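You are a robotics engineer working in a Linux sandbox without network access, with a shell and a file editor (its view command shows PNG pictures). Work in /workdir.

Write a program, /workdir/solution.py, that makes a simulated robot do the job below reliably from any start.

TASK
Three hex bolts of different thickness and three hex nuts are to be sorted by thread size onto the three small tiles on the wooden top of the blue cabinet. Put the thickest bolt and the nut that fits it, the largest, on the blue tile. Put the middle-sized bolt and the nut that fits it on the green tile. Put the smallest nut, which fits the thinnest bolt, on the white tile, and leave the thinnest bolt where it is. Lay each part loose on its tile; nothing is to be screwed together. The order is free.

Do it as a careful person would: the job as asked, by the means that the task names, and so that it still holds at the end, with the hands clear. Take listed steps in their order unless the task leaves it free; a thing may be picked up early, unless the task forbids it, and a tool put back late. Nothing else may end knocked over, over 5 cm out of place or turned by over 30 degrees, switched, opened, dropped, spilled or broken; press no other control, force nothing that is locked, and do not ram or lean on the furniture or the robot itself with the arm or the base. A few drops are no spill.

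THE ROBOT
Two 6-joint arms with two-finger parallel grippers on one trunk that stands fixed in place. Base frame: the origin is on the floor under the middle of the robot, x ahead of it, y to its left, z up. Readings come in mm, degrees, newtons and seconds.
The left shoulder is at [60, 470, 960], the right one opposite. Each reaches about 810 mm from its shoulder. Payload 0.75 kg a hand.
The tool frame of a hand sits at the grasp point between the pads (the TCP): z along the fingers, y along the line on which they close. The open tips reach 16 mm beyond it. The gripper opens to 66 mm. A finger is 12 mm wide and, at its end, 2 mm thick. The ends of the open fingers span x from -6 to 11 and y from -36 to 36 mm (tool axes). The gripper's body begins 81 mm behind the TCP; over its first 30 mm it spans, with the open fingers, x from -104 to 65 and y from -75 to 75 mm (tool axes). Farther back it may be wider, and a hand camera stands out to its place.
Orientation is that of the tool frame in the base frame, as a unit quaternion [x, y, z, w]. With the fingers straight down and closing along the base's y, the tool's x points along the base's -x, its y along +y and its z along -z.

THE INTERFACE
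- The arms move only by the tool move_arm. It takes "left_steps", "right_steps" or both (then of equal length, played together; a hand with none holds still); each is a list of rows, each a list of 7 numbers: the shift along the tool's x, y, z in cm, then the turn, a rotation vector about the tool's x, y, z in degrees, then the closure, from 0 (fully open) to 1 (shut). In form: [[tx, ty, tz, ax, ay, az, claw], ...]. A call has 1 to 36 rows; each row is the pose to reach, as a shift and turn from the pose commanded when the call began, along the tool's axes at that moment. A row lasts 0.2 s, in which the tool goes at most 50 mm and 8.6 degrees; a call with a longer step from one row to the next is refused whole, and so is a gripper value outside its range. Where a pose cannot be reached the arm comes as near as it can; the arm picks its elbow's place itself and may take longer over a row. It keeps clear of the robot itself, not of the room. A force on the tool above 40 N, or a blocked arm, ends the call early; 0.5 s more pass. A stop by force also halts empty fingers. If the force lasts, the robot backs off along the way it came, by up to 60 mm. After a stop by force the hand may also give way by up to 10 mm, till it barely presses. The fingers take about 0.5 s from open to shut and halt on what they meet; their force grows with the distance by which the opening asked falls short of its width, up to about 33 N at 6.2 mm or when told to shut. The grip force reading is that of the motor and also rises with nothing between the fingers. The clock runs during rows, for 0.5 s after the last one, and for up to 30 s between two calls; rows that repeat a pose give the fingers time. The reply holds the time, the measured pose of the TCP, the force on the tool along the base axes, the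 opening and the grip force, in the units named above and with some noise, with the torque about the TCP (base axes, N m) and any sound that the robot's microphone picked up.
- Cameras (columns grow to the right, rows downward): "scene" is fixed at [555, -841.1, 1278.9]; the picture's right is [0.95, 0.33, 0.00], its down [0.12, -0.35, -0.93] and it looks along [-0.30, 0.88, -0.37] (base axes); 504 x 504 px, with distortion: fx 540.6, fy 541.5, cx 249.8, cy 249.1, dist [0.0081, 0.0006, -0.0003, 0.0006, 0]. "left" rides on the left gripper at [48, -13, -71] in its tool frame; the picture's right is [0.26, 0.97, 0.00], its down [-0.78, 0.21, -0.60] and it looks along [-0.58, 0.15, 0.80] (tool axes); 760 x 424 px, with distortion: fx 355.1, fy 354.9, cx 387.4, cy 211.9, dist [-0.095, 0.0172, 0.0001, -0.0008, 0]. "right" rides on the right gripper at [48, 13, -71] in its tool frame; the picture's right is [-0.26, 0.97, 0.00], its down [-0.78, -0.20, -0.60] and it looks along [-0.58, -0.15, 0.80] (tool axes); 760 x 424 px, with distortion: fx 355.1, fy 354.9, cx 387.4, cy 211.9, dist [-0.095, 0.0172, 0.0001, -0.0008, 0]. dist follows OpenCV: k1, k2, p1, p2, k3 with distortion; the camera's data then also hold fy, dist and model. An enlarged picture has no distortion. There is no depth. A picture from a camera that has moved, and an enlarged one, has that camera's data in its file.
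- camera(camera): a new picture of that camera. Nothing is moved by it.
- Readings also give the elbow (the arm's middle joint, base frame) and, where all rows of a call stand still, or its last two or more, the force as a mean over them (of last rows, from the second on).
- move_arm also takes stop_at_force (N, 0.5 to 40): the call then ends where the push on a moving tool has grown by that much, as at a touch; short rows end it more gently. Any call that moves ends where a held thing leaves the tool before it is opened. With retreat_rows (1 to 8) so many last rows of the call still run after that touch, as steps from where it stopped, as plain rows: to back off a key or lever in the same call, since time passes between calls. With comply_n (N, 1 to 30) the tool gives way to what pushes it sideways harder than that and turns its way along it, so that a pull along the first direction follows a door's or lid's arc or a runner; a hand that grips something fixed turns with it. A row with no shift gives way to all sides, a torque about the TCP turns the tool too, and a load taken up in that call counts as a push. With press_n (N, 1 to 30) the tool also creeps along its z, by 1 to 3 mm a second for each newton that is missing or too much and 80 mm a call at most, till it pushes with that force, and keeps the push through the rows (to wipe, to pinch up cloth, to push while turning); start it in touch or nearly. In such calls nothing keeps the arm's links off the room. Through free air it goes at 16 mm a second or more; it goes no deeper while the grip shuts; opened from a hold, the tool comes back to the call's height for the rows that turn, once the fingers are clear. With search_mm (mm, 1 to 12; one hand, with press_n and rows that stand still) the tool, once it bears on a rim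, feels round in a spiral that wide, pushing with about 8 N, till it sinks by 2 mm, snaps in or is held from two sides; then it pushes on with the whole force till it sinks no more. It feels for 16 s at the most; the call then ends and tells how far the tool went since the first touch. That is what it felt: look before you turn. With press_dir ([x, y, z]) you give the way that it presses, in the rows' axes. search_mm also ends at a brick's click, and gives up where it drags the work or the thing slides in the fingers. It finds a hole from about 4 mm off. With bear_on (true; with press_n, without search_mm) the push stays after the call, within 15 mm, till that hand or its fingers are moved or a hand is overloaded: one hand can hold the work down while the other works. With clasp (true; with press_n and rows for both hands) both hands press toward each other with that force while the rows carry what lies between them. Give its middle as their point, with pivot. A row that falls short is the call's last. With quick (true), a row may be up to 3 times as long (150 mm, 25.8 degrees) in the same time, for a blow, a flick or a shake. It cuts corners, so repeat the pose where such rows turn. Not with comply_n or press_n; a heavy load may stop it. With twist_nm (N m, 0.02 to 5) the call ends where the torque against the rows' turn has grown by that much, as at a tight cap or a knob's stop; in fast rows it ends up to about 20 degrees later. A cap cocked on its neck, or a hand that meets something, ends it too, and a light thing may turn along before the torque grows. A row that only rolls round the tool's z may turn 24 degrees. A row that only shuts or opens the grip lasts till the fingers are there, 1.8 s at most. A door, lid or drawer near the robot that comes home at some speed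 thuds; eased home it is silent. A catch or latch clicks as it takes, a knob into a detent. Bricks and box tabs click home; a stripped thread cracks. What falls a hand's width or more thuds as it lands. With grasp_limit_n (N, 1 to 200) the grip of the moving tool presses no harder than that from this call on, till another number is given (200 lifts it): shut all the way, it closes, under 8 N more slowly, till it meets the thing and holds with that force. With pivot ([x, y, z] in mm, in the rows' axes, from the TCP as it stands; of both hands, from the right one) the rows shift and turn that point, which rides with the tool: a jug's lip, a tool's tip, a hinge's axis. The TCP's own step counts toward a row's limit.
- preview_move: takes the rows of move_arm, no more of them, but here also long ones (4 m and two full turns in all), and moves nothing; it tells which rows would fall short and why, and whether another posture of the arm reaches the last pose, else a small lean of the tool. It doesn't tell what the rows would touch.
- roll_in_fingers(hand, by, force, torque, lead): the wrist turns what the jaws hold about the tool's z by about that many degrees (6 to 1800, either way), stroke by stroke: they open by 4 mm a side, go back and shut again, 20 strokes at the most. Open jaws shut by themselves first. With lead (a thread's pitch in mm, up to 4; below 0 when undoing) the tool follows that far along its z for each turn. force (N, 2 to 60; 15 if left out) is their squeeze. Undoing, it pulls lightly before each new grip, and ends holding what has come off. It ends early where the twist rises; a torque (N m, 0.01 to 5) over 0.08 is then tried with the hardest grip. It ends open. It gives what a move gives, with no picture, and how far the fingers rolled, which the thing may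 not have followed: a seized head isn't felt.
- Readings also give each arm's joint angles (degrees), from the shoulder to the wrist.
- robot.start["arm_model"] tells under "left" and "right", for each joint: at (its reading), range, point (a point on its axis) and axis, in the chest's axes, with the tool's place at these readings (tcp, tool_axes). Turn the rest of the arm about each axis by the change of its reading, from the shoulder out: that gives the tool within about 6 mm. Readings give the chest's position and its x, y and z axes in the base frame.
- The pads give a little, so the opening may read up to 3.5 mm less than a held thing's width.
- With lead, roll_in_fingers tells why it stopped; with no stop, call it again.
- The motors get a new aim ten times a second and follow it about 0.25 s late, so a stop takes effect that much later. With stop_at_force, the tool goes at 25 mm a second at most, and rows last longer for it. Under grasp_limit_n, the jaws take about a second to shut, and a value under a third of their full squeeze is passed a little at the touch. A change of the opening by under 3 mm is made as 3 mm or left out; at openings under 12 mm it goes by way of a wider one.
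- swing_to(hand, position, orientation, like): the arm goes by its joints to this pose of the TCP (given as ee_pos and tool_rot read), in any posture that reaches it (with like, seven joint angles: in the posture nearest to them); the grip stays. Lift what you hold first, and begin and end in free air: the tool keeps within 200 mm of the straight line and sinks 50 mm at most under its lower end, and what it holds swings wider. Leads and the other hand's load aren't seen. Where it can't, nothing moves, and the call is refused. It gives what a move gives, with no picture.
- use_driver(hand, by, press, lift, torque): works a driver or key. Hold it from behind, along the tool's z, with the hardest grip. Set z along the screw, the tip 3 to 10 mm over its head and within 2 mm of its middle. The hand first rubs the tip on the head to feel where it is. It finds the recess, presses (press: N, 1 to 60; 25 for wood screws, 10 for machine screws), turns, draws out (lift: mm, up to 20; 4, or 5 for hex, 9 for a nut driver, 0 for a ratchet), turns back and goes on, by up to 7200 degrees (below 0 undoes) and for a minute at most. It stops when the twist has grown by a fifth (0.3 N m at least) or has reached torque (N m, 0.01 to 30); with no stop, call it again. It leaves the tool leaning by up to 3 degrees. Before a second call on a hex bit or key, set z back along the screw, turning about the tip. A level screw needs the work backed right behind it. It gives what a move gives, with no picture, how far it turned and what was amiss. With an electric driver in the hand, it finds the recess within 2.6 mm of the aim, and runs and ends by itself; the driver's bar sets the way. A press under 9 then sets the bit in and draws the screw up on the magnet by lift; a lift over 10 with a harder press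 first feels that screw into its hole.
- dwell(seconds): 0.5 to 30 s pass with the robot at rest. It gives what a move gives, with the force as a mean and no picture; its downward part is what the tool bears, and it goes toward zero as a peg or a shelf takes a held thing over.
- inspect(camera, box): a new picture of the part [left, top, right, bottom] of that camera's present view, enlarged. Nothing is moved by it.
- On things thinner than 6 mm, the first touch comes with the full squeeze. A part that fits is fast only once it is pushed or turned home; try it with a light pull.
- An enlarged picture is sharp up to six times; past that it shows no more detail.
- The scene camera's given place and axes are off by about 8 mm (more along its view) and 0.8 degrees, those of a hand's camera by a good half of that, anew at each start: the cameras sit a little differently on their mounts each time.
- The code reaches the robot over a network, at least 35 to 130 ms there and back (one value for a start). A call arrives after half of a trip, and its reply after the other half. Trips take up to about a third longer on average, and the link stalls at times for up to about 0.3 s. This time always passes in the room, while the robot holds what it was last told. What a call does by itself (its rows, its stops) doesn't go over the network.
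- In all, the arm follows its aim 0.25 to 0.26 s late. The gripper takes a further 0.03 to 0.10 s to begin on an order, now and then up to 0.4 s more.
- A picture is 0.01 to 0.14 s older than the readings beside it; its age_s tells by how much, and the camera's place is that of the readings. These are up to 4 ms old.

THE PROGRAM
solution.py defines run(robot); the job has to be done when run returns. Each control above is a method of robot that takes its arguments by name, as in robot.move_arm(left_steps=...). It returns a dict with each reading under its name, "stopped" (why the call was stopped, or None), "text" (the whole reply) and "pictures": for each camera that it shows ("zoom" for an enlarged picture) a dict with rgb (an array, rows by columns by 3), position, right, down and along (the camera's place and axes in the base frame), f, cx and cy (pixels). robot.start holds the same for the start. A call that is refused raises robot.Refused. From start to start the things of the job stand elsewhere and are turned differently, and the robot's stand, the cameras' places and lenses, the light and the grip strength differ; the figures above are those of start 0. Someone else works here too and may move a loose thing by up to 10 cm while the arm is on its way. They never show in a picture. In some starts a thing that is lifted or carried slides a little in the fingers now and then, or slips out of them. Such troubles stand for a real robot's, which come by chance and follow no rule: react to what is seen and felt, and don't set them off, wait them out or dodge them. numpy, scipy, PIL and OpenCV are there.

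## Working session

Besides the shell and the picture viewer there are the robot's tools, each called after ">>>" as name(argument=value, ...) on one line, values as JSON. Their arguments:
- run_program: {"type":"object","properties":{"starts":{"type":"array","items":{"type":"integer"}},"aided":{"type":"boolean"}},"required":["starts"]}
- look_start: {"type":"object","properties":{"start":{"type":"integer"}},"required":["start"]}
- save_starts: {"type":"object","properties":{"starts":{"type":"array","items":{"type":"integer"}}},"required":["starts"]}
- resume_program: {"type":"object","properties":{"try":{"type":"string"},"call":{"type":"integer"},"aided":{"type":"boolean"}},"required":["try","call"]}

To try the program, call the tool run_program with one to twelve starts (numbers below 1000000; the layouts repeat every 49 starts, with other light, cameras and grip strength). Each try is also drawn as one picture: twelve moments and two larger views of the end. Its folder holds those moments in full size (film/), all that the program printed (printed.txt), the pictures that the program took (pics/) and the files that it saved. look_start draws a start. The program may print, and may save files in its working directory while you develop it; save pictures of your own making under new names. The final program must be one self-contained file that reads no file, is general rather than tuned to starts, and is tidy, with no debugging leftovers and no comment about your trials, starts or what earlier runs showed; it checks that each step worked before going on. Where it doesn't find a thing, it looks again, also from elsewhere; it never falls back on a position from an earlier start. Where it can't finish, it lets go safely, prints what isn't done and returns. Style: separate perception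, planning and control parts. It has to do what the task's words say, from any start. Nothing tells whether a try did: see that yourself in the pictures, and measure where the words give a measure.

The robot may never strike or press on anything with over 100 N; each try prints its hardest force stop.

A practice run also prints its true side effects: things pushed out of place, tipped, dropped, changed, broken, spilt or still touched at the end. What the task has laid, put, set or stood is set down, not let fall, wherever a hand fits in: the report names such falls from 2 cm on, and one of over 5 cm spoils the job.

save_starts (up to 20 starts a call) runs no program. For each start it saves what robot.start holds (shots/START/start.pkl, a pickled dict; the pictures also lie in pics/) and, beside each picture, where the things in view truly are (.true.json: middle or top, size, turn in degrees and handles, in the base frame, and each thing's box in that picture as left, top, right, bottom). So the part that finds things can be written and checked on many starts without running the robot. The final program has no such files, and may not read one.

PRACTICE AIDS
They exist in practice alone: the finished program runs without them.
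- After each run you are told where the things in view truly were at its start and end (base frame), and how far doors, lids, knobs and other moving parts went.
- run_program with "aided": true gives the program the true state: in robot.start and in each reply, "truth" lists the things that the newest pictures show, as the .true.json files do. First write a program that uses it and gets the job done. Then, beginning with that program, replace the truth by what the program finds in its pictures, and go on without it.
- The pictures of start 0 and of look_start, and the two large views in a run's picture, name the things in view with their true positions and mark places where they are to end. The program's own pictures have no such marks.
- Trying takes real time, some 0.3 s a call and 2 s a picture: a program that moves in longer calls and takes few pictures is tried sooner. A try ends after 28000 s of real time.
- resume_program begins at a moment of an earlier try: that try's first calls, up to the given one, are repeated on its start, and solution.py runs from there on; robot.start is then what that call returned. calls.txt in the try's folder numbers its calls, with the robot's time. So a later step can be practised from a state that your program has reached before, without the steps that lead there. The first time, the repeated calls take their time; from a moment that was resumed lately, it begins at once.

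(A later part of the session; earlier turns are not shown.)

View /workdir/dev/v/m.png

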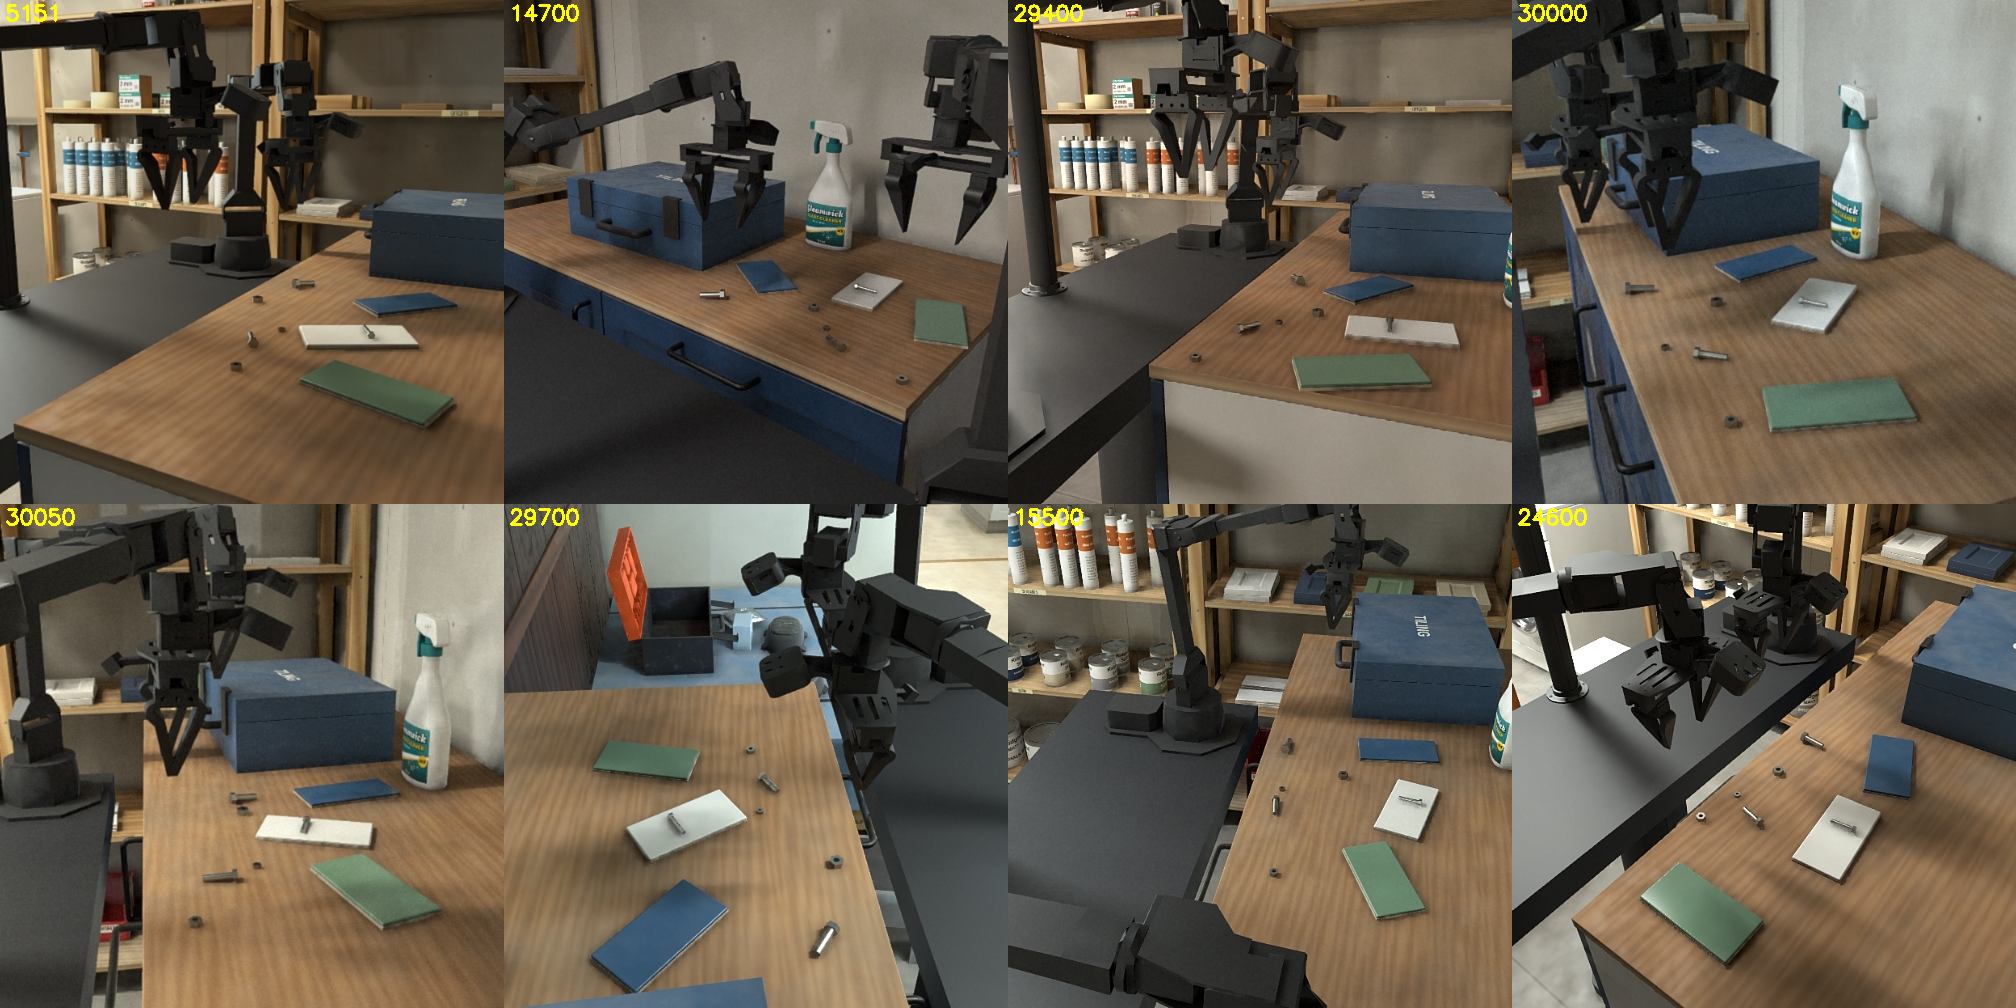

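>>> run_program(starts=[686,5151,14700,29400,30000,30050,29700,15500,24600])

```text
start 686: the program ran to its end; ended at 373 s after 197 calls; force stops 0; side effects: none; picture: runs/021_start686/film.png
truly, at the start (base frame, mm): size ten hex bolt middle [321.0, 62.0, 896.0], turned -56.0 degrees; wall tile middle [455.0, 53.0, 892.0], turned 56.0 degrees; size ten hex nut middle [398.0, -94.0, 892.0], turned -95.0 degrees; size eight hex bolt middle [317.0, -184.0, 894.0], turned -118.0 degrees; wall tile middle [489.0, -270.0, 892.0], turned -157.0 degrees; size eight hex nut middle [290.0, -300.0, 891.0], turned -10.0 degrees; size six hex nut middle [352.0, -148.0, 891.0], turned 151.0 degrees; wall tile middle [524.0, -126.0, 892.0], turned -174.0 degrees; tiling case right catch middle [389.0, 236.0, 986.0], turned to 0.0 degrees (shut 0.0, open 100.0); size six hex bolt middle [509.0, -128.0, 901.0], turned 96.0 degrees; top blue drawer middle [448.0, -27.0, 741.0], slid to 0.0 (shut 0.0, open 425.0); spray bottle middle [700.0, 73.0, 1023.0], turned -90.0 degrees
truly, at the end (base frame, mm): size ten hex bolt middle [441.0, 38.0, 904.0], turned -31.0 degrees; wall tile middle [455.0, 53.0, 892.0], turned 56.0 degrees; size ten hex nut middle [474.0, 81.0, 900.0], turned -98.0 degrees; size eight hex bolt middle [469.0, -279.0, 902.0], turned -155.0 degrees; wall tile middle [489.0, -270.0, 892.0], turned -157.0 degrees; size eight hex nut middle [517.0, -258.0, 899.0], turned -6.0 degrees; size six hex nut middle [480.0, -129.0, 899.0], turned 98.0 degrees; wall tile middle [524.0, -126.0, 892.0], turned -174.0 degrees; tiling case left catch middle [371.0, 491.0, 986.0], turned to 0.0 degrees (shut 0.0, open 100.0); tiling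 case lid middle [528.0, 379.0, 1007.0], turned to -0.0 degrees (shut 0.0, open 100.0); tiling case right catch middle [389.0, 236.0, 986.0], turned to 0.0 degrees (shut 0.0, open 100.0); tiling case middle [506.0, 372.0, 933.0], turned -86.0 degrees
truly, parts that move: tiling case right catch turns from 0 (shut) to 100 (open) degrees: 0 at the start, 0 to 0 on the way, 0 at the end; top blue drawer slides from 0 (shut) to 425 (open) mm: 0 at the start, 0 to 0 on the way, 0 at the end; tiling case lid turns from 0 (shut) to 100 (open) degrees: -0 at the start, -0 to -0 on the way, -0 at the end; tiling case left catch turns from 0 (shut) to 100 (open) degrees: 0 at the start, 0 to 0 on the way, 0 at the end; middle blue drawer slides from 0 (shut) to 425 (open) mm: 0 at the start, 0 to 0 on the way, 0 at the end

start 5151: the program ran to its end; ended at 413 s after 215 calls; force stops 0; side effects: none; picture: runs/021_start5151/film.png
truly, at the start (base frame, mm): size ten hex bolt middle [315.0, 211.0, 896.0], turned -127.0 degrees; wall tile middle [502.0, 185.0, 892.0], turned -134.0 degrees; size ten hex nut middle [281.0, 89.0, 892.0], turned 95.0 degrees; size eight hex bolt middle [352.0, -78.0, 894.0], turned -58.0 degrees; wall tile middle [537.0, -151.0, 892.0], turned 165.0 degrees; size eight hex nut middle [374.0, -166.0, 891.0], turned 157.0 degrees; size six hex nut middle [371.0, -20.0, 891.0], turned -72.0 degrees; wall tile middle [474.0, 1.0, 892.0], turned 29.0 degrees; tiling case right catch middle [389.0, 415.0, 986.0], turned to 0.0 degrees (shut 0.0, open 100.0); size six hex bolt middle [487.0, 9.0, 901.0], turned -61.0 degrees; top blue drawer middle [448.0, -77.0, 741.0], slid to 0.0 (shut 0.0, open 425.0); spray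 bottle middle [700.0, 253.0, 1023.0], turned -90.0 degrees
truly, at the end (base frame, mm): size ten hex bolt middle [486.0, 169.0, 904.0], turned 37.0 degrees; wall tile middle [502.0, 185.0, 892.0], turned -134.0 degrees; size ten hex nut middle [531.0, 215.0, 900.0], turned 104.0 degrees; size eight hex bolt middle [521.0, -145.0, 902.0], turned -175.0 degrees; wall tile middle [537.0, -151.0, 892.0], turned 165.0 degrees; size eight hex nut middle [563.0, -170.0, 899.0], turned 136.0 degrees; size six hex nut middle [436.0, -19.0, 899.0], turned -40.0 degrees; wall tile middle [474.0, 1.0, 892.0], turned 29.0 degrees; tiling case left catch middle [371.0, 670.0, 986.0], turned to 0.0 degrees (shut 0.0, open 100.0); tiling case right catch middle [389.0, 415.0, 986.0], turned to 0.0 degrees (shut 0.0, open 100.0); tiling case lid middle [528.0, 558.0, 1007.0], turned to -0.0 degrees (shut 0.0, open 100.0); tiling case middle [506.0, 551.0, 933.0], turned -86.0 degrees
truly, parts that move: tiling case right catch turns from 0 (shut) to 100 (open) degrees: 0 at the start, 0 to 0 on the way, 0 at the end; top blue drawer slides from 0 (shut) to 425 (open) mm: 0 at the start, 0 to 0 on the way, 0 at the end; tiling case left catch turns from 0 (shut) to 100 (open) degrees: 0 at the start, 0 to 0 on the way, 0 at the end; tiling case lid turns from 0 (shut) to 100 (open) degrees: -0 at the start, -0 to -0 on the way, -0 at the end; middle blue drawer slides from 0 (shut) to 425 (open) mm: 0 at the start, 0 to 0 on the way, 0 at the end

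start 14700: the program ran to its end; ended at 958 s after 507 calls; force stops 0; side effects: none; picture: runs/021_start14700/film.png
truly, at the start (base frame, mm): size ten hex bolt middle [321.0, 62.0, 896.0], turned -56.0 degrees; wall tile middle [455.0, 53.0, 892.0], turned 56.0 degrees; size ten hex nut middle [398.0, -94.0, 892.0], turned -95.0 degrees; size eight hex bolt middle [317.0, -184.0, 894.0], turned -118.0 degrees; wall tile middle [489.0, -270.0, 892.0], turned -157.0 degrees; size eight hex nut middle [290.0, -300.0, 891.0], turned -10.0 degrees; size six hex nut middle [352.0, -148.0, 891.0], turned 151.0 degrees; wall tile middle [524.0, -126.0, 892.0], turned -174.0 degrees; tiling case right catch middle [389.0, 236.0, 986.0], turned to 0.0 degrees (shut 0.0, open 100.0); size six hex bolt middle [509.0, -128.0, 901.0], turned 96.0 degrees; top blue drawer middle [448.0, -27.0, 741.0], slid to 0.0 (shut 0.0, open 425.0); spray bottle middle [700.0, 73.0, 1023.0], turned -90.0 degrees; spray bottle trigger middle [700.0, 110.0, 1113.0], turned to -0.0 degrees (shut 0.0, open 20.0); tiling case lid middle [528.0, 379.0, 1007.0], turned to -0.0 degrees (shut 0.0, open 100.0)
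truly, at the end (base frame, mm): size ten hex bolt middle [453.0, 54.0, 904.0], turned -29.0 degrees; wall tile middle [455.0, 53.0, 892.0], turned 56.0 degrees; size ten hex nut middle [427.0, 29.0, 900.0], turned -36.0 degrees; size eight hex bolt middle [448.0, -286.0, 902.0], turned -79.0 degrees; wall tile middle [489.0, -270.0, 892.0], turned -157.0 degrees; size six hex nut middle [487.0, -122.0, 899.0], turned 174.0 degrees; wall tile middle [524.0, -126.0, 892.0], turned -174.0 degrees; tiling case left catch middle [371.0, 491.0, 986.0], turned to 0.0 degrees (shut 0.0, open 100.0); tiling case lid middle [528.0, 379.0, 1007.0], turned to -0.0 degrees (shut 0.0, open 100.0); tiling case right catch middle [389.0, 236.0, 986.0], turned to 0.0 degrees (shut 0.0, open 100.0); tiling case middle [506.0, 372.0, 933.0], turned -86.0 degrees
truly, parts that move: tiling case right catch turns from 0 (shut) to 100 (open) degrees: 0 at the start, 0 to 0 on the way, 0 at the end; top blue drawer slides from 0 (shut) to 425 (open) mm: 0 at the start, 0 to 0 on the way, 0 at the end; spray bottle trigger turns from 0 (shut) to 20 (open) degrees: -0 at the start, -0 to -0 on the way, -0 at the end; tiling case lid turns from 0 (shut) to 100 (open) degrees: -0 at the start, -0 to -0 on the way, -0 at the end; tiling case left catch turns from 0 (shut) to 100 (open) degrees: 0 at the start, 0 to 0 on the way, 0 at the end; middle blue drawer slides from 0 (shut) to 425 (open) mm: 0 at the start, 0 to 0 on the way, 0 at the end
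M6 nut: the right arm stopped: stopped in row 1 (right hand): the held thing left the tool; the commanded pose is now the measured one; looking again.

start 29400: the program ran to its end; ended at 470 s after 272 calls; force stops 0; side effects: none; picture: runs/021_start29400/film.png
truly, at the start (base frame, mm): size ten hex bolt middle [321.0, 62.0, 896.0], turned -56.0 degrees; wall tile middle [455.0, 53.0, 892.0], turned 56.0 degrees; size ten hex nut middle [398.0, -94.0, 892.0], turned -95.0 degrees; size eight hex bolt middle [317.0, -184.0, 894.0], turned -118.0 degrees; wall tile middle [489.0, -270.0, 892.0], turned -157.0 degrees; size eight hex nut middle [290.0, -300.0, 891.0], turned -10.0 degrees; size six hex nut middle [352.0, -148.0, 891.0], turned 152.0 degrees; wall tile middle [524.0, -126.0, 892.0], turned -174.0 degrees; tiling case right catch middle [389.0, 236.0, 986.0], turned to 0.0 degrees (shut 0.0, open 100.0); size six hex bolt middle [509.0, -128.0, 901.0], turned 96.0 degrees; top blue drawer middle [448.0, -27.0, 741.0], slid to 0.0 (shut 0.0, open 425.0); tiling case lid middle [528.0, 379.0, 1007.0], turned to -0.0 degrees (shut 0.0, open 100.0); spray bottle middle [700.0, 74.0, 1023.0], turned -90.0 degrees; tiling case middle [506.0, 372.0, 933.0], turned -86.0 degrees
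truly, at the end (base frame, mm): size ten hex bolt middle [437.0, 29.0, 904.0], turned -32.0 degrees; wall tile middle [457.0, 56.0, 892.0], turned 56.0 degrees; size ten hex nut middle [469.0, 70.0, 900.0], turned -98.0 degrees; size eight hex bolt middle [490.0, -271.0, 902.0], turned -155.0 degrees; wall tile middle [489.0, -270.0, 892.0], turned -157.0 degrees; size eight hex nut middle [449.0, -287.0, 899.0], turned -5.0 degrees; size six hex nut middle [477.0, -129.0, 899.0], turned 127.0 degrees; wall tile middle [524.0, -126.0, 892.0], turned -174.0 degrees; tiling case left catch middle [371.0, 491.0, 986.0], turned to 0.0 degrees (shut 0.0, open 100.0); tiling case lid middle [528.0, 379.0, 1007.0], turned to -0.0 degrees (shut 0.0, open 100.0); tiling case right catch middle [389.0, 236.0, 986.0], turned to 0.0 degrees (shut 0.0, open 100.0); tiling case middle [506.0, 372.0, 933.0], turned -86.0 degrees
truly, parts that move: tiling case right catch turns from 0 (shut) to 100 (open) degrees: 0 at the start, 0 to 0 on the way, 0 at the end; top blue drawer slides from 0 (shut) to 425 (open) mm: 0 at the start, 0 to 0 on the way, 0 at the end; tiling case lid turns from 0 (shut) to 100 (open) degrees: -0 at the start, -0 to -0 on the way, -0 at the end; tiling case left catch turns from 0 (shut) to 100 (open) degrees: 0 at the start, 0 to 0 on the way, 0 at the end; middle blue drawer slides from 0 (shut) to 425 (open) mm: 0 at the start, 0 to 0 on the way, 0 at the end

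start 30000: the program ran to its end; ended at 340 s after 204 calls; force stops 0; side effects: none; picture: runs/021_start30000/film.png
truly, at the start (base frame, mm): size ten hex bolt middle [345.0, 167.0, 896.0], turned 169.0 degrees; wall tile middle [556.0, 194.0, 892.0], turned 13.0 degrees; size ten hex nut middle [437.0, 84.0, 892.0], turned -82.0 degrees; size eight hex bolt middle [386.0, -56.0, 894.0], turned 147.0 degrees; wall tile middle [480.0, -202.0, 892.0], turned 165.0 degrees; size eight hex nut middle [366.0, -190.0, 891.0], turned -88.0 degrees; size six hex nut middle [340.0, -12.0, 891.0], turned 35.0 degrees; wall tile middle [565.0, 26.0, 892.0], turned -135.0 degrees; tiling case right catch middle [405.0, 362.0, 986.0], turned to 0.0 degrees (shut 0.0, open 100.0); size six hex bolt middle [555.0, 15.0, 901.0], turned 135.0 degrees; top blue drawer middle [498.0, -77.0, 741.0], slid to 0.0 (shut 0.0, open 425.0)
truly, at the end (base frame, mm): size ten hex bolt middle [531.0, 190.0, 904.0], turned 177.0 degrees; wall tile middle [556.0, 194.0, 892.0], turned 13.0 degrees; size ten hex nut middle [584.0, 201.0, 900.0], turned -29.0 degrees; size eight hex bolt middle [490.0, -201.0, 902.0], turned -179.0 degrees; wall tile middle [480.0, -199.0, 892.0], turned 165.0 degrees; size eight hex nut middle [437.0, -187.0, 899.0], turned -99.0 degrees; size six hex nut middle [576.0, 54.0, 899.0], turned 52.0 degrees; wall tile middle [565.0, 26.0, 892.0], turned -135.0 degrees; tiling case right catch middle [405.0, 362.0, 986.0], turned to 0.0 degrees (shut 0.0, open 100.0); tiling case left catch middle [387.0, 617.0, 986.0], turned to 0.0 degrees (shut 0.0, open 100.0)
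truly, parts that move: tiling case right catch turns from 0 (shut) to 100 (open) degrees: 0 at the start, 0 to 0 on the way, 0 at the end; top blue drawer slides from 0 (shut) to 425 (open) mm: 0 at the start, 0 to 0 on the way, 0 at the end; tiling case left catch turns from 0 (shut) to 100 (open) degrees: 0 at the start, 0 to 0 on the way, 0 at the end; tiling case lid turns from 0 (shut) to 100 (open) degrees: -0 at the start, -0 to -0 on the way, -0 at the end; spray bottle trigger turns from 0 (shut) to 20 (open) degrees: -0 at the start, -0 to -0 on the way, -0 at the end; middle blue drawer slides from 0 (shut) to 425 (open) mm: 0 at the start, 0 to 0 on the way, 0 at the end

start 30050: the program ran to its end; ended at 385 s after 217 calls; force stops 0; side effects: none; picture: runs/021_start30050/film.png
truly, at the start (base frame, mm): size ten hex bolt middle [392.0, 255.0, 896.0], turned -166.0 degrees; wall tile middle [556.0, 255.0, 892.0], turned -171.0 degrees; size ten hex nut middle [384.0, 204.0, 892.0], turned 3.0 degrees; size eight hex bolt middle [329.0, 1.0, 894.0], turned -4.0 degrees; wall tile middle [495.0, -52.0, 892.0], turned -74.0 degrees; size eight hex nut middle [294.0, -92.0, 891.0], turned -107.0 degrees; size six hex nut middle [377.0, 27.0, 891.0], turned -110.0 degrees; wall tile middle [471.0, 114.0, 892.0], turned 158.0 degrees; tiling case right catch middle [389.0, 462.0, 986.0], turned to 0.0 degrees (shut 0.0, open 100.0); size six hex bolt middle [457.0, 119.0, 901.0], turned 68.0 degrees; spray bottle trigger middle [700.0, 337.0, 1113.0], turned to -0.0 degrees (shut 0.0, open 20.0); spray bottle middle [700.0, 300.0, 1023.0], turned -90.0 degrees; top blue drawer middle [448.0, -77.0, 741.0], slid to 0.0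 (shut 0.0, open 425.0); tiling case lid middle [528.0, 605.0, 1007.0], turned to -0.0 degrees (shut 0.0, open 100.0); tiling case middle [506.0, 598.0, 933.0], turned -86.0 degrees
truly, at the end (base frame, mm): size ten hex bolt middle [531.0, 250.0, 904.0], turned -177.0 degrees; wall tile middle [556.0, 255.0, 892.0], turned -171.0 degrees; size ten hex nut middle [599.0, 261.0, 900.0], turned -11.0 degrees; size eight hex bolt middle [500.0, -84.0, 902.0], turned 74.0 degrees; wall tile middle [492.0, -51.0, 892.0], turned -75.0 degrees; size eight hex nut middle [477.0, -34.0, 899.0], turned -101.0 degrees; size six hex nut middle [496.0, 104.0, 899.0], turned -73.0 degrees; wall tile middle [471.0, 114.0, 892.0], turned 158.0 degrees; tiling case right catch middle [389.0, 462.0, 986.0], turned to 0.0 degrees (shut 0.0, open 100.0); size six hex bolt middle [457.0, 119.0, 901.0], turned 68.0 degrees
truly, parts that move: tiling case right catch turns from 0 (shut) to 100 (open) degrees: 0 at the start, 0 to 0 on the way, 0 at the end; spray bottle trigger turns from 0 (shut) to 20 (open) degrees: -0 at the start, -0 to -0 on the way, -0 at the end; top blue drawer slides from 0 (shut) to 425 (open) mm: 0 at the start, 0 to 0 on the way, 0 at the end; tiling case lid turns from 0 (shut) to 100 (open) degrees: -0 at the start, -0 to -0 on the way, -0 at the end; middle blue drawer slides from 0 (shut) to 425 (open) mm: 0 at the start, 0 to 0 on the way, 0 at the end

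start 29700: the program ran to its end; ended at 356 s after 199 calls; force stops 0; side effects: none; picture: runs/021_start29700/film.png
truly, at the start (base frame, mm): size ten hex bolt middle [315.0, 211.0, 896.0], turned -127.0 degrees; wall tile middle [502.0, 185.0, 892.0], turned -134.0 degrees; size ten hex nut middle [281.0, 89.0, 892.0], turned 95.0 degrees; size eight hex bolt middle [352.0, -78.0, 894.0], turned -58.0 degrees; wall tile middle [537.0, -151.0, 892.0], turned 165.0 degrees; size eight hex nut middle [374.0, -166.0, 891.0], turned 157.0 degrees; size six hex nut middle [371.0, -20.0, 891.0], turned -73.0 degrees; wall tile middle [474.0, 1.0, 892.0], turned 29.0 degrees; size six hex bolt middle [487.0, 9.0, 901.0], turned -61.0 degrees; top blue drawer middle [448.0, -77.0, 741.0], slid to 0.0 (shut 0.0, open 425.0)
truly, at the end (base frame, mm): size ten hex bolt middle [488.0, 171.0, 904.0], turned 40.0 degrees; wall tile middle [500.0, 187.0, 892.0], turned -134.0 degrees; size ten hex nut middle [531.0, 216.0, 900.0], turned 106.0 degrees; size eight hex bolt middle [513.0, -144.0, 902.0], turned -174.0 degrees; wall tile middle [537.0, -151.0, 892.0], turned 165.0 degrees; size eight hex nut middle [568.0, -159.0, 899.0], turned 123.0 degrees; size six hex nut middle [434.0, -20.0, 899.0], turned -38.0 degrees; wall tile middle [474.0, 1.0, 892.0], turned 29.0 degrees; tiling case lid middle [528.0, 558.0, 1007.0], turned to -0.0 degrees (shut 0.0, open 100.0)
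truly, parts that move: top blue drawer slides from 0 (shut) to 425 (open) mm: 0 at the start, 0 to 0 on the way, 0 at the end; tiling case lid turns from 0 (shut) to 100 (open) degrees: -0 at the start, -0 to -0 on the way, -0 at the end; middle blue drawer slides from 0 (shut) to 425 (open) mm: 0 at the start, 0 to 0 on the way, 0 at the end

start 15500: the program ran to its end; ended at 367 s after 198 calls; force stops 0; side effects: none; picture: runs/021_start15500/film.png
truly, at the start (base frame, mm): size ten hex bolt middle [284.0, 354.0, 896.0], turned -94.0 degrees; wall tile middle [497.0, 378.0, 892.0], turned 6.0 degrees; size ten hex nut middle [400.0, 274.0, 892.0], turned 160.0 degrees; size eight hex bolt middle [293.0, 159.0, 894.0], turned 98.0 degrees; wall tile middle [480.0, 16.0, 892.0], turned 114.0 degrees; size eight hex nut middle [318.0, -3.0, 891.0], turned 75.0 degrees; size six hex nut middle [296.0, 213.0, 891.0], turned 31.0 degrees; wall tile middle [517.0, 196.0, 892.0], turned 76.0 degrees; tiling case right catch middle [389.0, 567.0, 986.0], turned to 0.0 degrees (shut 0.0, open 100.0); size six hex bolt middle [520.0, 211.0, 901.0], turned -14.0 degrees; tiling case lid middle [528.0, 710.0, 1007.0], turned to -0.0 degrees (shut 0.0, open 100.0); spray bottle middle [700.0, 406.0, 1023.0], turned -90.0 degrees; tiling case middle [506.0, 703.0, 933.0], turned -86.0 degrees; tiling case left catch middle [371.0, 822.0, 986.0], turned to 0.0 degrees (shut 0.0, open 100.0)
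truly, at the end (base frame, mm): size ten hex bolt middle [475.0, 377.0, 904.0], turned 5.0 degrees; wall tile middle [497.0, 379.0, 892.0], turned 6.0 degrees; size ten hex nut middle [538.0, 383.0, 900.0], turned 141.0 degrees; size eight hex bolt middle [473.0, 36.0, 902.0], turned 135.0 degrees; wall tile middle [480.0, 16.0, 892.0], turned 114.0 degrees; size eight hex nut middle [488.0, -26.0, 899.0], turned 76.0 degrees; size six hex nut middle [505.0, 165.0, 899.0], turned 57.0 degrees; wall tile middle [517.0, 196.0, 892.0], turned 76.0 degrees; tiling case right catch middle [389.0, 567.0, 986.0], turned to 0.0 degrees (shut 0.0, open 100.0); tiling case left catch middle [371.0, 822.0, 986.0], turned to 0.0 degrees (shut 0.0, open 100.0); tiling case lid middle [528.0, 710.0, 1007.0], turned to -0.0 degrees (shut 0.0, open 100.0); tiling case middle [506.0, 703.0, 933.0], turned -86.0 degrees
truly, parts that move: tiling case right catch turns from 0 (shut) to 100 (open) degrees: 0 at the start, 0 to 0 on the way, 0 at the end; tiling case lid turns from 0 (shut) to 100 (open) degrees: -0 at the start, -0 to -0 on the way, -0 at the end; tiling case left catch turns from 0 (shut) to 100 (open) degrees: 0 at the start, 0 to 0 on the way, 0 at the end; top blue drawer slides from 0 (shut) to 425 (open) mm: 0 at the start, 0 to 0 on the way, 0 at the end

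start 24600: the program ran to its end; ended at 366 s after 194 calls; force stops 0; side effects: none; picture: runs/021_start24600/film.png
truly, at the start (base frame, mm): size ten hex bolt middle [350.0, 106.0, 896.0], turned 179.0 degrees; wall tile middle [488.0, 132.0, 892.0], turned -68.0 degrees; size ten hex nut middle [345.0, 6.0, 892.0], turned 54.0 degrees; size eight hex bolt middle [372.0, -103.0, 894.0], turned -16.0 degrees; wall tile middle [417.0, -274.0, 892.0], turned 178.0 degrees; size eight hex nut middle [310.0, -150.0, 891.0], turned -54.0 degrees; size six hex nut middle [324.0, -78.0, 891.0], turned -134.0 degrees; wall tile middle [497.0, -58.0, 892.0], turned 94.0 degrees; size six hex bolt middle [495.0, -43.0, 901.0], turned 4.0 degrees; tiling case right catch middle [439.0, 331.0, 986.0], turned to 0.0 degrees (shut 0.0, open 100.0); top blue drawer middle [498.0, -77.0, 741.0], slid to 0.0 (shut 0.0, open 425.0)
truly, at the end (base frame, mm): size ten hex bolt middle [484.0, 143.0, 904.0], turned 125.0 degrees; wall tile middle [488.0, 132.0, 892.0], turned -68.0 degrees; size ten hex nut middle [505.0, 93.0, 900.0], turned 34.0 degrees; size eight hex bolt middle [443.0, -276.0, 902.0], turned 14.0 degrees; wall tile middle [417.0, -274.0, 892.0], turned 178.0 degrees; size eight hex nut middle [374.0, -271.0, 899.0], turned -71.0 degrees; size six hex nut middle [497.0, -98.0, 899.0], turned -166.0 degrees; wall tile middle [495.0, -56.0, 892.0], turned 94.0 degrees; tiling case left catch middle [421.0, 586.0, 986.0], turned to 0.0 degrees (shut 0.0, open 100.0); tiling case right catch middle [439.0, 331.0, 986.0], turned to 0.0 degrees (shut 0.0, open 100.0); tiling case lid middle [578.0, 474.0, 1007.0], turned to -0.0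 degrees (shut 0.0, open 100.0); tiling case middle [556.0, 467.0, 933.0], turned -86.0 degrees
truly, parts that move: tiling case right catch turns from 0 (shut) to 100 (open) degrees: 0 at the start, 0 to 0 on the way, 0 at the end; top blue drawer slides from 0 (shut) to 425 (open) mm: 0 at the start, 0 to 0 on the way, 0 at the end; tiling case left catch turns from 0 (shut) to 100 (open) degrees: 0 at the start, 0 to 0 on the way, 0 at the end; tiling case lid turns from 0 (shut) to 100 (open) degrees: -0 at the start, -0 to -0 on the way, -0 at the end; middle blue drawer slides from 0 (shut) to 425 (open) mm: 0 at the start, 0 to 0 on the way, 0 at the end
```

```bash
cd /workdir; grep -E "CHART|PLAN|PRINT|STOP|END|touch|grip| full " runs/021_start14700/trace.txt | cut -c1-210; grep -B14 -A16 STOPPED runs/021_start14700/trace.txt | cut -c1-330
```

```text
  8   12.4 full 0 level 895 {'blue': array([437.0,  56.0])}
 22   48.7 full 13 level 895 {'blue': array([437.0,  56.0]), 'green': array([ 449.0, -258.0]), 'white': array([ 495.0, -123.0])}
 27   58.0 full 17 level 895 {'blue': array([437.0,  56.0]), 'green': array([ 449.0, -258.0]), 'white': array([ 495.0, -123.0])}
 35   71.8 full 24 level 895 {'blue': array([437.0,  56.0]), 'green': array([ 449.0, -258.0]), 'white': array([ 495.0, -123.0])}
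 40   80.8 full 28 level 895 {'blue': array([437.0,  56.0]), 'green': array([ 449.0, -258.0]), 'white': array([ 495.0, -123.0])}
 43   83.0 full 30 level 895 {'blue': array([437.0,  56.0]), 'green': array([ 449.0, -258.0]), 'white': array([ 495.0, -123.0])}
 47   93.2 full 33 level 895 {'blue': array([437.0,  56.0]), 'green': array([ 449.0, -258.0]), 'white': array([ 495.0, -123.0])}
 54  106.6 full 36 level 895 {'blue': array([437.0,  56.0]), 'green': array([ 449.0, -258.0]), 'white': array([ 495.0, -123.0])}
 66  127.6 CHART b6:0.48[ 285 -173  895] b8:0.79[ 300 -180  895] b10:0.90[310  69 895] n6:0.87[ 322 -136  895] n8:0.76[ 273 -294  895] n10:0.76[382 -89 895] missing []
 66  127.6 PLAN b10 left | pick [310.0  69.0 895.0] facing -55 lean 10 roll 0 open 30 cost 0.3 | drop [437.0  56.0 903.0] facing -33 lean 10 roll 0 open 24 cost 2.3 blue total 2.8
 77  144.9 touch [-0.0 -0.1  1.6] F [ 3.7 -5.0 -0.7] fric 7.7 origin [-7.8 10.6  8.6] tilt [0.1 1.6]
 79  146.9 grip 0 w 8.7 tip [310.2  67.9 897.6] F [-0.1 -0.2  0.3]
 94  165.1 touch [ 0.4 -1.5  1.1] F [-9.9 10.5 -5.2] fric 7.7 origin [-7.6 11.0  8.4] tilt [0.1 1.6]
 95  166.7 grip 24 w 23.6 tip [444.3  61.2 905.7] F [-9.2 10.3 -5.0]
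 99  174.2 full 52 level 895 {'blue': array([438.0,  57.0])}
110  204.2 full 62 level 895 {'blue': array([438.0,  57.0]), 'green': array([ 448.0, -257.0]), 'white': array([ 492.0, -121.0])}
114  212.6 full 65 level 895 {'blue': array([438.0,  57.0]), 'green': array([ 448.0, -257.0]), 'white': array([ 492.0, -121.0])}
120  221.4 full 70 level 895 {'blue': array([438.0,  57.0]), 'green': array([ 448.0, -257.0]), 'white': array([ 492.0, -121.0])}
126  231.6 full 75 level 895 {'blue': array([438.0,  57.0]), 'green': array([ 448.0, -257.0]), 'white': array([ 492.0, -121.0])}
129  235.3 full 77 level 895 {'blue': array([438.0,  57.0]), 'green': array([ 448.0, -257.0]), 'white': array([ 492.0, -121.0])}
132  238.9 full 79 level 895 {'blue': array([438.0,  57.0]), 'green': array([ 448.0, -257.0]), 'white': array([ 492.0, -121.0])}
138  250.7 full 81 level 895 {'blue': array([438.0,  57.0]), 'green': array([ 448.0, -257.0]), 'white': array([ 492.0, -121.0])}
148  274.0 CHART b6:0.44[ 282 -167  895] b8:0.79[ 300 -180  895] b10:0.63[439  58 903] n6:0.82[ 318 -133  895] n8:0.81[ 273 -294  895] n10:0.76[382 -89 895] missing []
148  274.0 PLAN n10 right | pick [382.0 -89.0 895.0] facing -5 lean 40 roll 0 open 36 cost 5.0 | drop [412.0  35.0 903.0] facing 54 lean 30 roll 0 open 30 cost 2.8 blue total 9.2
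160  292.6 touch [-0.1  1.0  0.8] F [-0.2 -2.4 -2.6] fric 6.0 origin [-16.5   0.7   7.8] tilt [1.7 1.5]
162  294.6 grip 0 w 17.3 tip [386.4 -88.0 899.3] F [-0.4 -1.3 -0.6]
174  310.7 touch [1.3 2.5 2.2] F [ 3.5  5.4 -0.3] fric 6.1 origin [-16.3   0.7   7.9] tilt [1.7 1.4]
175  312.8 grip 30.0 w 30.3 tip [409.6  38.5 908.0] F [-3.6 -4.8 -1.7]
179  320.4 full 94 level 895 {'blue': array([437.0,  56.0])}
188  346.7 full 102 level 895 {'blue': array([437.0,  56.0]), 'green': array([ 449.0, -259.0]), 'white': array([ 493.0, -122.0])}
193  362.9 full 106 level 895 {'blue': array([437.0,  56.0]), 'green': array([ 449.0, -259.0]), 'white': array([ 493.0, -122.0])}
199  376.1 full 111 level 895 {'blue': array([437.0,  56.0]), 'green': array([ 449.0, -259.0]), 'white': array([ 493.0, -122.0])}
204  386.0 full 115 level 895 {'blue': array([437.0,  56.0]), 'green': array([ 449.0, -259.0]), 'white': array([ 493.0, -122.0])}
206  388.0 full 116 level 895 {'blue': array([437.0,  56.0]), 'green': array([ 449.0, -259.0]), 'white': array([ 493.0, -122.0])}
210  390.3 full 119 level 895 {'blue': array([437.0,  56.0]), 'green': array([ 449.0, -259.0]), 'white': array([ 493.0, -122.0])}
216  401.8 full 121 level 895 {'blue': array([437.0,  56.0]), 'green': array([ 449.0, -259.0]), 'white': array([ 493.0, -122.0])}
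225  420.7 CHART b6:0.47[ 286 -176  895] b8:0.79[ 300 -180  895] b10:0.69[438  55 903] n6:0.85[ 320 -138  895] n8:0.64[ 273 -294  895] n10:0.71[413  35 903] missing []
225  420.7 PLAN b8 right | pick [ 300.0 -180.0  895.0] facing 63 lean -10 roll -10 open 18 cost 10.8 | drop [ 408.0 -275.0  903.0] facing 103 lean -10 roll 0 open 22 cost 20.2 green total 31.2
236  438.0 touch [ 0.0 -0.7  0.6] F [ 1.3  2.9 -0.4] fric 6.3 origin [-16.8   1.9   9.4] tilt [1.1 1.1]
238  440.0 grip 0 w 6.5 tip [ 300.0 -182.0  898.6] F [1.9 2.7 0.1]
250  456.0 touch [1.2 0.8 3.7] F [-1.4 -1.2 -1.3] fric 6.3 origin [-17.0   2.4   9.4] tilt [0.9 1.1]
251  457.6 grip 22 w 21.4 tip [ 430.5 -282.3  908.0] F [-1.5 -1.1 -3.0]
255  466.6 full 134 level 895 {'blue': array([437.0,  56.0])}
264  489.4 full 142 level 895 {'blue': array([437.0,  56.0]), 'green': array([ 464.0, -273.0]), 'white': array([ 496.0, -133.0])}
273  511.1 full 147 level 895 {'blue': array([437.0,  56.0]), 'green': array([ 464.0, -273.0]), 'white': array([ 496.0, -133.0])}
278  526.1 full 151 level 895 {'blue': array([437.0,  56.0]), 'green': array([ 464.0, -273.0]), 'white': array([ 496.0, -133.0])}
283  536.1 full 155 level 895 {'blue': array([437.0,  56.0]), 'green': array([ 464.0, -273.0]), 'white': array([ 496.0, -133.0])}
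288  542.2 full 159 level 895 {'blue': array([437.0,  56.0]), 'green': array([ 464.0, -273.0]), 'white': array([ 496.0, -133.0])}
290  544.2 full 160 level 895 {'blue': array([437.0,  56.0]), 'green': array([ 464.0, -273.0]), 'white': array([ 496.0, -133.0])}
295  546.6 full 164 level 895 {'blue': array([437.0,  56.0]), 'green': array([ 464.0, -273.0]), 'white': array([ 496.0, -133.0])}
301  558.1 full 166 level 895 {'blue': array([437.0,  56.0]), 'green': array([ 464.0, -273.0]), 'white': array([ 496.0, -133.0])}
309  577.3 full 173 level 895 {'blue': array([437.0,  56.0]), 'green': array([ 464.0, -273.0]), 'white': array([ 496.0, -133.0])}
316  592.8 CHART b6:0.70[ 484 -132  903] b8:0.76[ 428 -287  903] b10:0.70[439  55 903] n6:0.84[ 331 -148  895] n8:0.75[ 273 -294  895] n10:0.70[413  35 903] missing []
316  592.8 PLAN n8 right | pick [ 273.0 -294.0  895.0] facing -39 lean 10 roll 10 open 33 cost 10.9 | drop [ 460.0 -264.0  903.0] facing 26 lean 30 roll 0 open 27 cost 18.7 green total 32.2
328  609.7 touch [ 0.6  0.6 -0.6] F [-4.3 -3.2 -3.8] fric 7.1 origin [-18.7   5.7   6.9] tilt [1.4 0.7]
330  611.6 grip 0 w 11.7 tip [ 274.9 -294.0  898.9] F [ 1.0  2.1 -0.7]
342  627.2 touch [2.1 1.6 4.9] F [-3.1 -2.3 -4.6] fric 7.2 origin [-19.3   4.9   6.9] tilt [1.6 0.6]
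343  629.0 grip 26.8 w 26.9 tip [ 466.6 -249.1  910.9] F [-0.4  0.5 -1.3]
347  635.6 full 184 level 895 {'blue': array([438.0,  57.0])}
356  659.0 full 192 level 895 {'blue': array([438.0,  57.0]), 'green': array([ 465.0, -264.0]), 'white': array([ 501.0, -123.0])}
359  668.2 full 194 level 895 {'blue': array([438.0,  57.0]), 'green': array([ 465.0, -264.0]), 'white': array([ 501.0, -123.0])}
366  682.8 full 197 level 895 {'blue': array([438.0,  57.0]), 'green': array([ 465.0, -264.0]), 'white': array([ 501.0, -123.0])}
370  695.1 full 200 level 895 {'blue': array([438.0,  57.0]), 'green': array([ 465.0, -264.0]), 'white': array([ 501.0, -123.0])}
375  703.5 full 204 level 895 {'blue': array([438.0,  57.0]), 'green': array([ 465.0, -264.0]), 'white': array([ 501.0, -123.0])}
380  711.2 full 208 level 895 {'blue': array([438.0,  57.0]), 'green': array([ 465.0, -264.0]), 'white': array([ 501.0, -123.0])}
383  713.4 full 210 level 895 {'blue': array([438.0,  57.0]), 'green': array([ 465.0, -264.0]), 'white': array([ 501.0, -123.0])}
388  717.5 full 214 level 895 {'blue': array([438.0,  57.0]), 'green': array([ 465.0, -264.0]), 'white': array([ 501.0, -123.0])}
394  728.9 full 216 level 895 {'blue': array([438.0,  57.0]), 'green': array([ 465.0, -264.0]), 'white': array([ 501.0, -123.0])}
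403  753.0 full 224 level 895 {'blue': array([438.0,  57.0]), 'green': array([ 465.0, -264.0]), 'white': array([ 501.0, -123.0])}
410  771.4 CHART b6:0.67[ 492 -121  903] b8:0.81[ 429 -279  903] b10:0.67[439  57 903] n6:0.80[ 336 -143  895] n8:0.76[ 458 -256  903] n10:0.70[413  35 903] missing []
410  771.4 PLAN n6 right | pick [ 336.0 -143.0  895.0] facing 1 lean 30 roll 0 open 30 cost 3.9 | drop [ 456.0 -119.0  903.0] facing -5 lean 50 roll 0 open 24 cost 6.1 white total 14.6
422  789.4 touch [0.3 0.4 0.2] F [ 1.0  2.9 -3.1] fric 7.2 origin [-16.4   0.6   7.2] tilt [1.9 1.2]
424  791.3 grip 0 w 9.9 tip [ 339.6 -142.1  897.7] F [ 1.8  2.5 -0.5]
438  809.3 STOPPED stopped in row 1 (right hand): the held thing left the tool; the commanded pose is now the measured one | t: 809.3 / left_ee_pos: [249.7, 576.7, 1112.9] / left_tool_rot: [-0.259, 0.966, -0.00
438  809.3 PRINT M6 nut: the right arm stopped: stopped in row 1 (right hand): the held thing left the tool; the commanded pose is now the measured one; looking again.
439  810.7 grip 0 w 0.0 tip [ 466.5 -112.4  908.1] F [-0.6 -1.8  0.4]
440  812.3 grip 14.0 w 13.9 tip [ 466.2 -113.0  907.9] F [-2.8 -5.5 -1.0]
444  819.5 full 234 level 895 {'blue': array([438.0,  57.0])}
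452  840.6 full 241 level 895 {'blue': array([438.0,  57.0]), 'green': array([ 462.0, -268.0]), 'white': array([ 495.0, -128.0])}
457  854.6 full 245 level 895 {'blue': array([438.0,  57.0]), 'green': array([ 462.0, -268.0]), 'white': array([ 495.0, -128.0])}
465  872.1 full 249 level 895 {'blue': array([438.0,  57.0]), 'green': array([ 462.0, -268.0]), 'white': array([ 495.0, -128.0])}
470  888.4 full 253 level 895 {'blue': array([438.0,  57.0]), 'green': array([ 462.0, -268.0]), 'white': array([ 495.0, -128.0])}
475  898.1 full 257 level 895 {'blue': array([438.0,  57.0]), 'green': array([ 462.0, -268.0]), 'white': array([ 495.0, -128.0])}
480  905.7 full 261 level 895 {'blue': array([438.0,  57.0]), 'green': array([ 462.0, -268.0]), 'white': array([ 495.0, -128.0])}
483  907.9 full 263 level 895 {'blue': array([438.0,  57.0]), 'green': array([ 462.0, -268.0]), 'white': array([ 495.0, -128.0])}
488  912.3 full 267 level 895 {'blue': array([438.0,  57.0]), 'green': array([ 462.0, -268.0]), 'white': array([ 495.0, -128.0])}
494  923.7 full 269 level 895 {'blue': array([438.0,  57.0]), 'green': array([ 462.0, -268.0]), 'white': array([ 495.0, -128.0])}
501  943.1 full 275 level 895 {'blue': array([438.0,  57.0]), 'green': array([ 462.0, -268.0]), 'white': array([ 495.0, -128.0])}
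507  958.0 CHART b6:0.65[ 484 -127  903] b8:0.83[ 426 -283  903] b10:0.69[438  55 903] n6:0.83[ 463 -123  903] n8:0.78[ 455 -259  903] n10:0.69[413  35 903] missing []
507  958.0 END cpu 505
424  791.3 grip 0 w 9.9 tip [ 339.6 -142.1  897.7] F [ 1.8  2.5 -0.5]
425  792.9       mv r [ 339.6 -142.1  933.1] err [-0.8  0.6  1.9] F [-0.1 -1.0 -9.7] w 9.9
426  795.5       mv r [ 461.2 -119.3  933.9] err [-2.0 -3.3 -5.3] F [-7.4 -9.8  1.8] w 9.9
427  795.5 tile 233 white (array([2.5, 4.8, 0.0]), 0)
428  797.0       mv r [ 463.7 -114.5  916.9] err [-0.5  0.6 -1.0] F [ -8.9 -12.6   2.0] w 9.9
429  798.3       mv r [ 463.7 -114.5  914.9] err [ 0.3  1.1 -0.4] F [-1.1 -0.5  4.2] w 9.9
430  799.5       mv r [ 463.7 -114.5  912.9] err [0.9 1.0 0.0] F [ 0.4 -1.4  3.9] w 9.9
431  800.7       mv r [ 463.7 -114.5  910.9] err [0.5 1.2 1.5] F [2.7 2.3 5.2] w 9.9
432  801.9       mv r [ 463.7 -114.5  908.9] err [0.6 0.8 0.3] F [-0.6  1.1  4.8] w 9.9
433  803.1       mv r [ 463.7 -114.5  906.9] err [1.0 0.8 1.3] F [0.4 3.4 5.2] w 9.9
434  804.3       mv r [ 463.7 -114.5  904.9] err [1.7 1.2 3.7] F [0.7 3.6 6.6] w 9.9
435  805.5       mv r [ 463.7 -114.5  902.9] err [2.0 1.4 5.6] F [1.6 0.6 7.2] w 9.9
436  806.9       mv r [ 463.7 -114.5  900.9] err [2.0 1.6 7.6] F [1.9 3.0 9.3] w 9.9
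437  808.3       mv r [ 463.7 -114.5  898.9] err [2.4 1.8 9.1] F [-0.5  1.4  9.8] w 9.9
438  809.3 STOPPED stopped in row 1 (right hand): the held thing left the tool; the commanded pose is now the measured one | t: 809.3 / left_ee_pos: [249.7, 576.7, 1112.9] / left_tool_rot: [-0.259, 0.966, -0.004, 0.017] / left_ft_force: [-0.6, -0.7, -0.4] / left_torque: [-0.02, -0.01, 0.01] / left_width: 66.0 / left_finger_force
438  809.3 PRINT M6 nut: the right arm stopped: stopped in row 1 (right hand): the held thing left the tool; the commanded pose is now the measured one; looking again.
439  810.7 grip 0 w 0.0 tip [ 466.5 -112.4  908.1] F [-0.6 -1.8  0.4]
440  812.3 grip 14.0 w 13.9 tip [ 466.2 -113.0  907.9] F [-2.8 -5.5 -1.0]
441  813.9       mv r [ 466.2 -113.0  932.9] err [ 0.6  2.3 13.5] F [-0.5 -1.6 -8.8] w 13.9
442  818.6       mv r [ 225.6 -574.2 1102.2] err [-2.1 -1.4  3.0] F [ -6.6   3.9 -10.8] w 13.9
444  819.5 full 234 level 895 {'blue': array([438.0,  57.0])}
445  819.5   zoom 235 [443.0  60.0 907.0] [[('b10', 0.5), ('n10', 0.3)], [('n10', 0.69), ('b10', 0.23)]]
446  819.5   zoom 236 [ 211.0 -328.0  899.0] []
447  819.5   zoom 237 [217.0 389.0 899.0] []
448  819.5   zoom 238 [219.0 537.0 899.0] []
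449  819.5   zoom 239 [217.0 599.0 899.0] []
450  819.5   zoom 240 [ 201.0 -226.0  899.0] []
451  840.6       mv r [ 232.2 -376.5 1102.2] err [-0.4  0.3  1.6] F [-7.5 -4.4 -8.3] w 65.6
452  840.6 full 241 level 895 {'blue': array([438.0,  57.0]), 'green': array([ 462.0, -268.0]), 'white': array([ 495.0, -128.0])}
453  840.6   zoom 242 [ 455.0 -260.0  907.0] [[('n8', 0.78), ('n6', 0.37)], [('b8', 0.83), ('b6', 0.44)], [('b6', 0.57), ('b10', 0.4)]]
454  840.6   zoom 243 [ 222.0 -320.0  899.0] []
```

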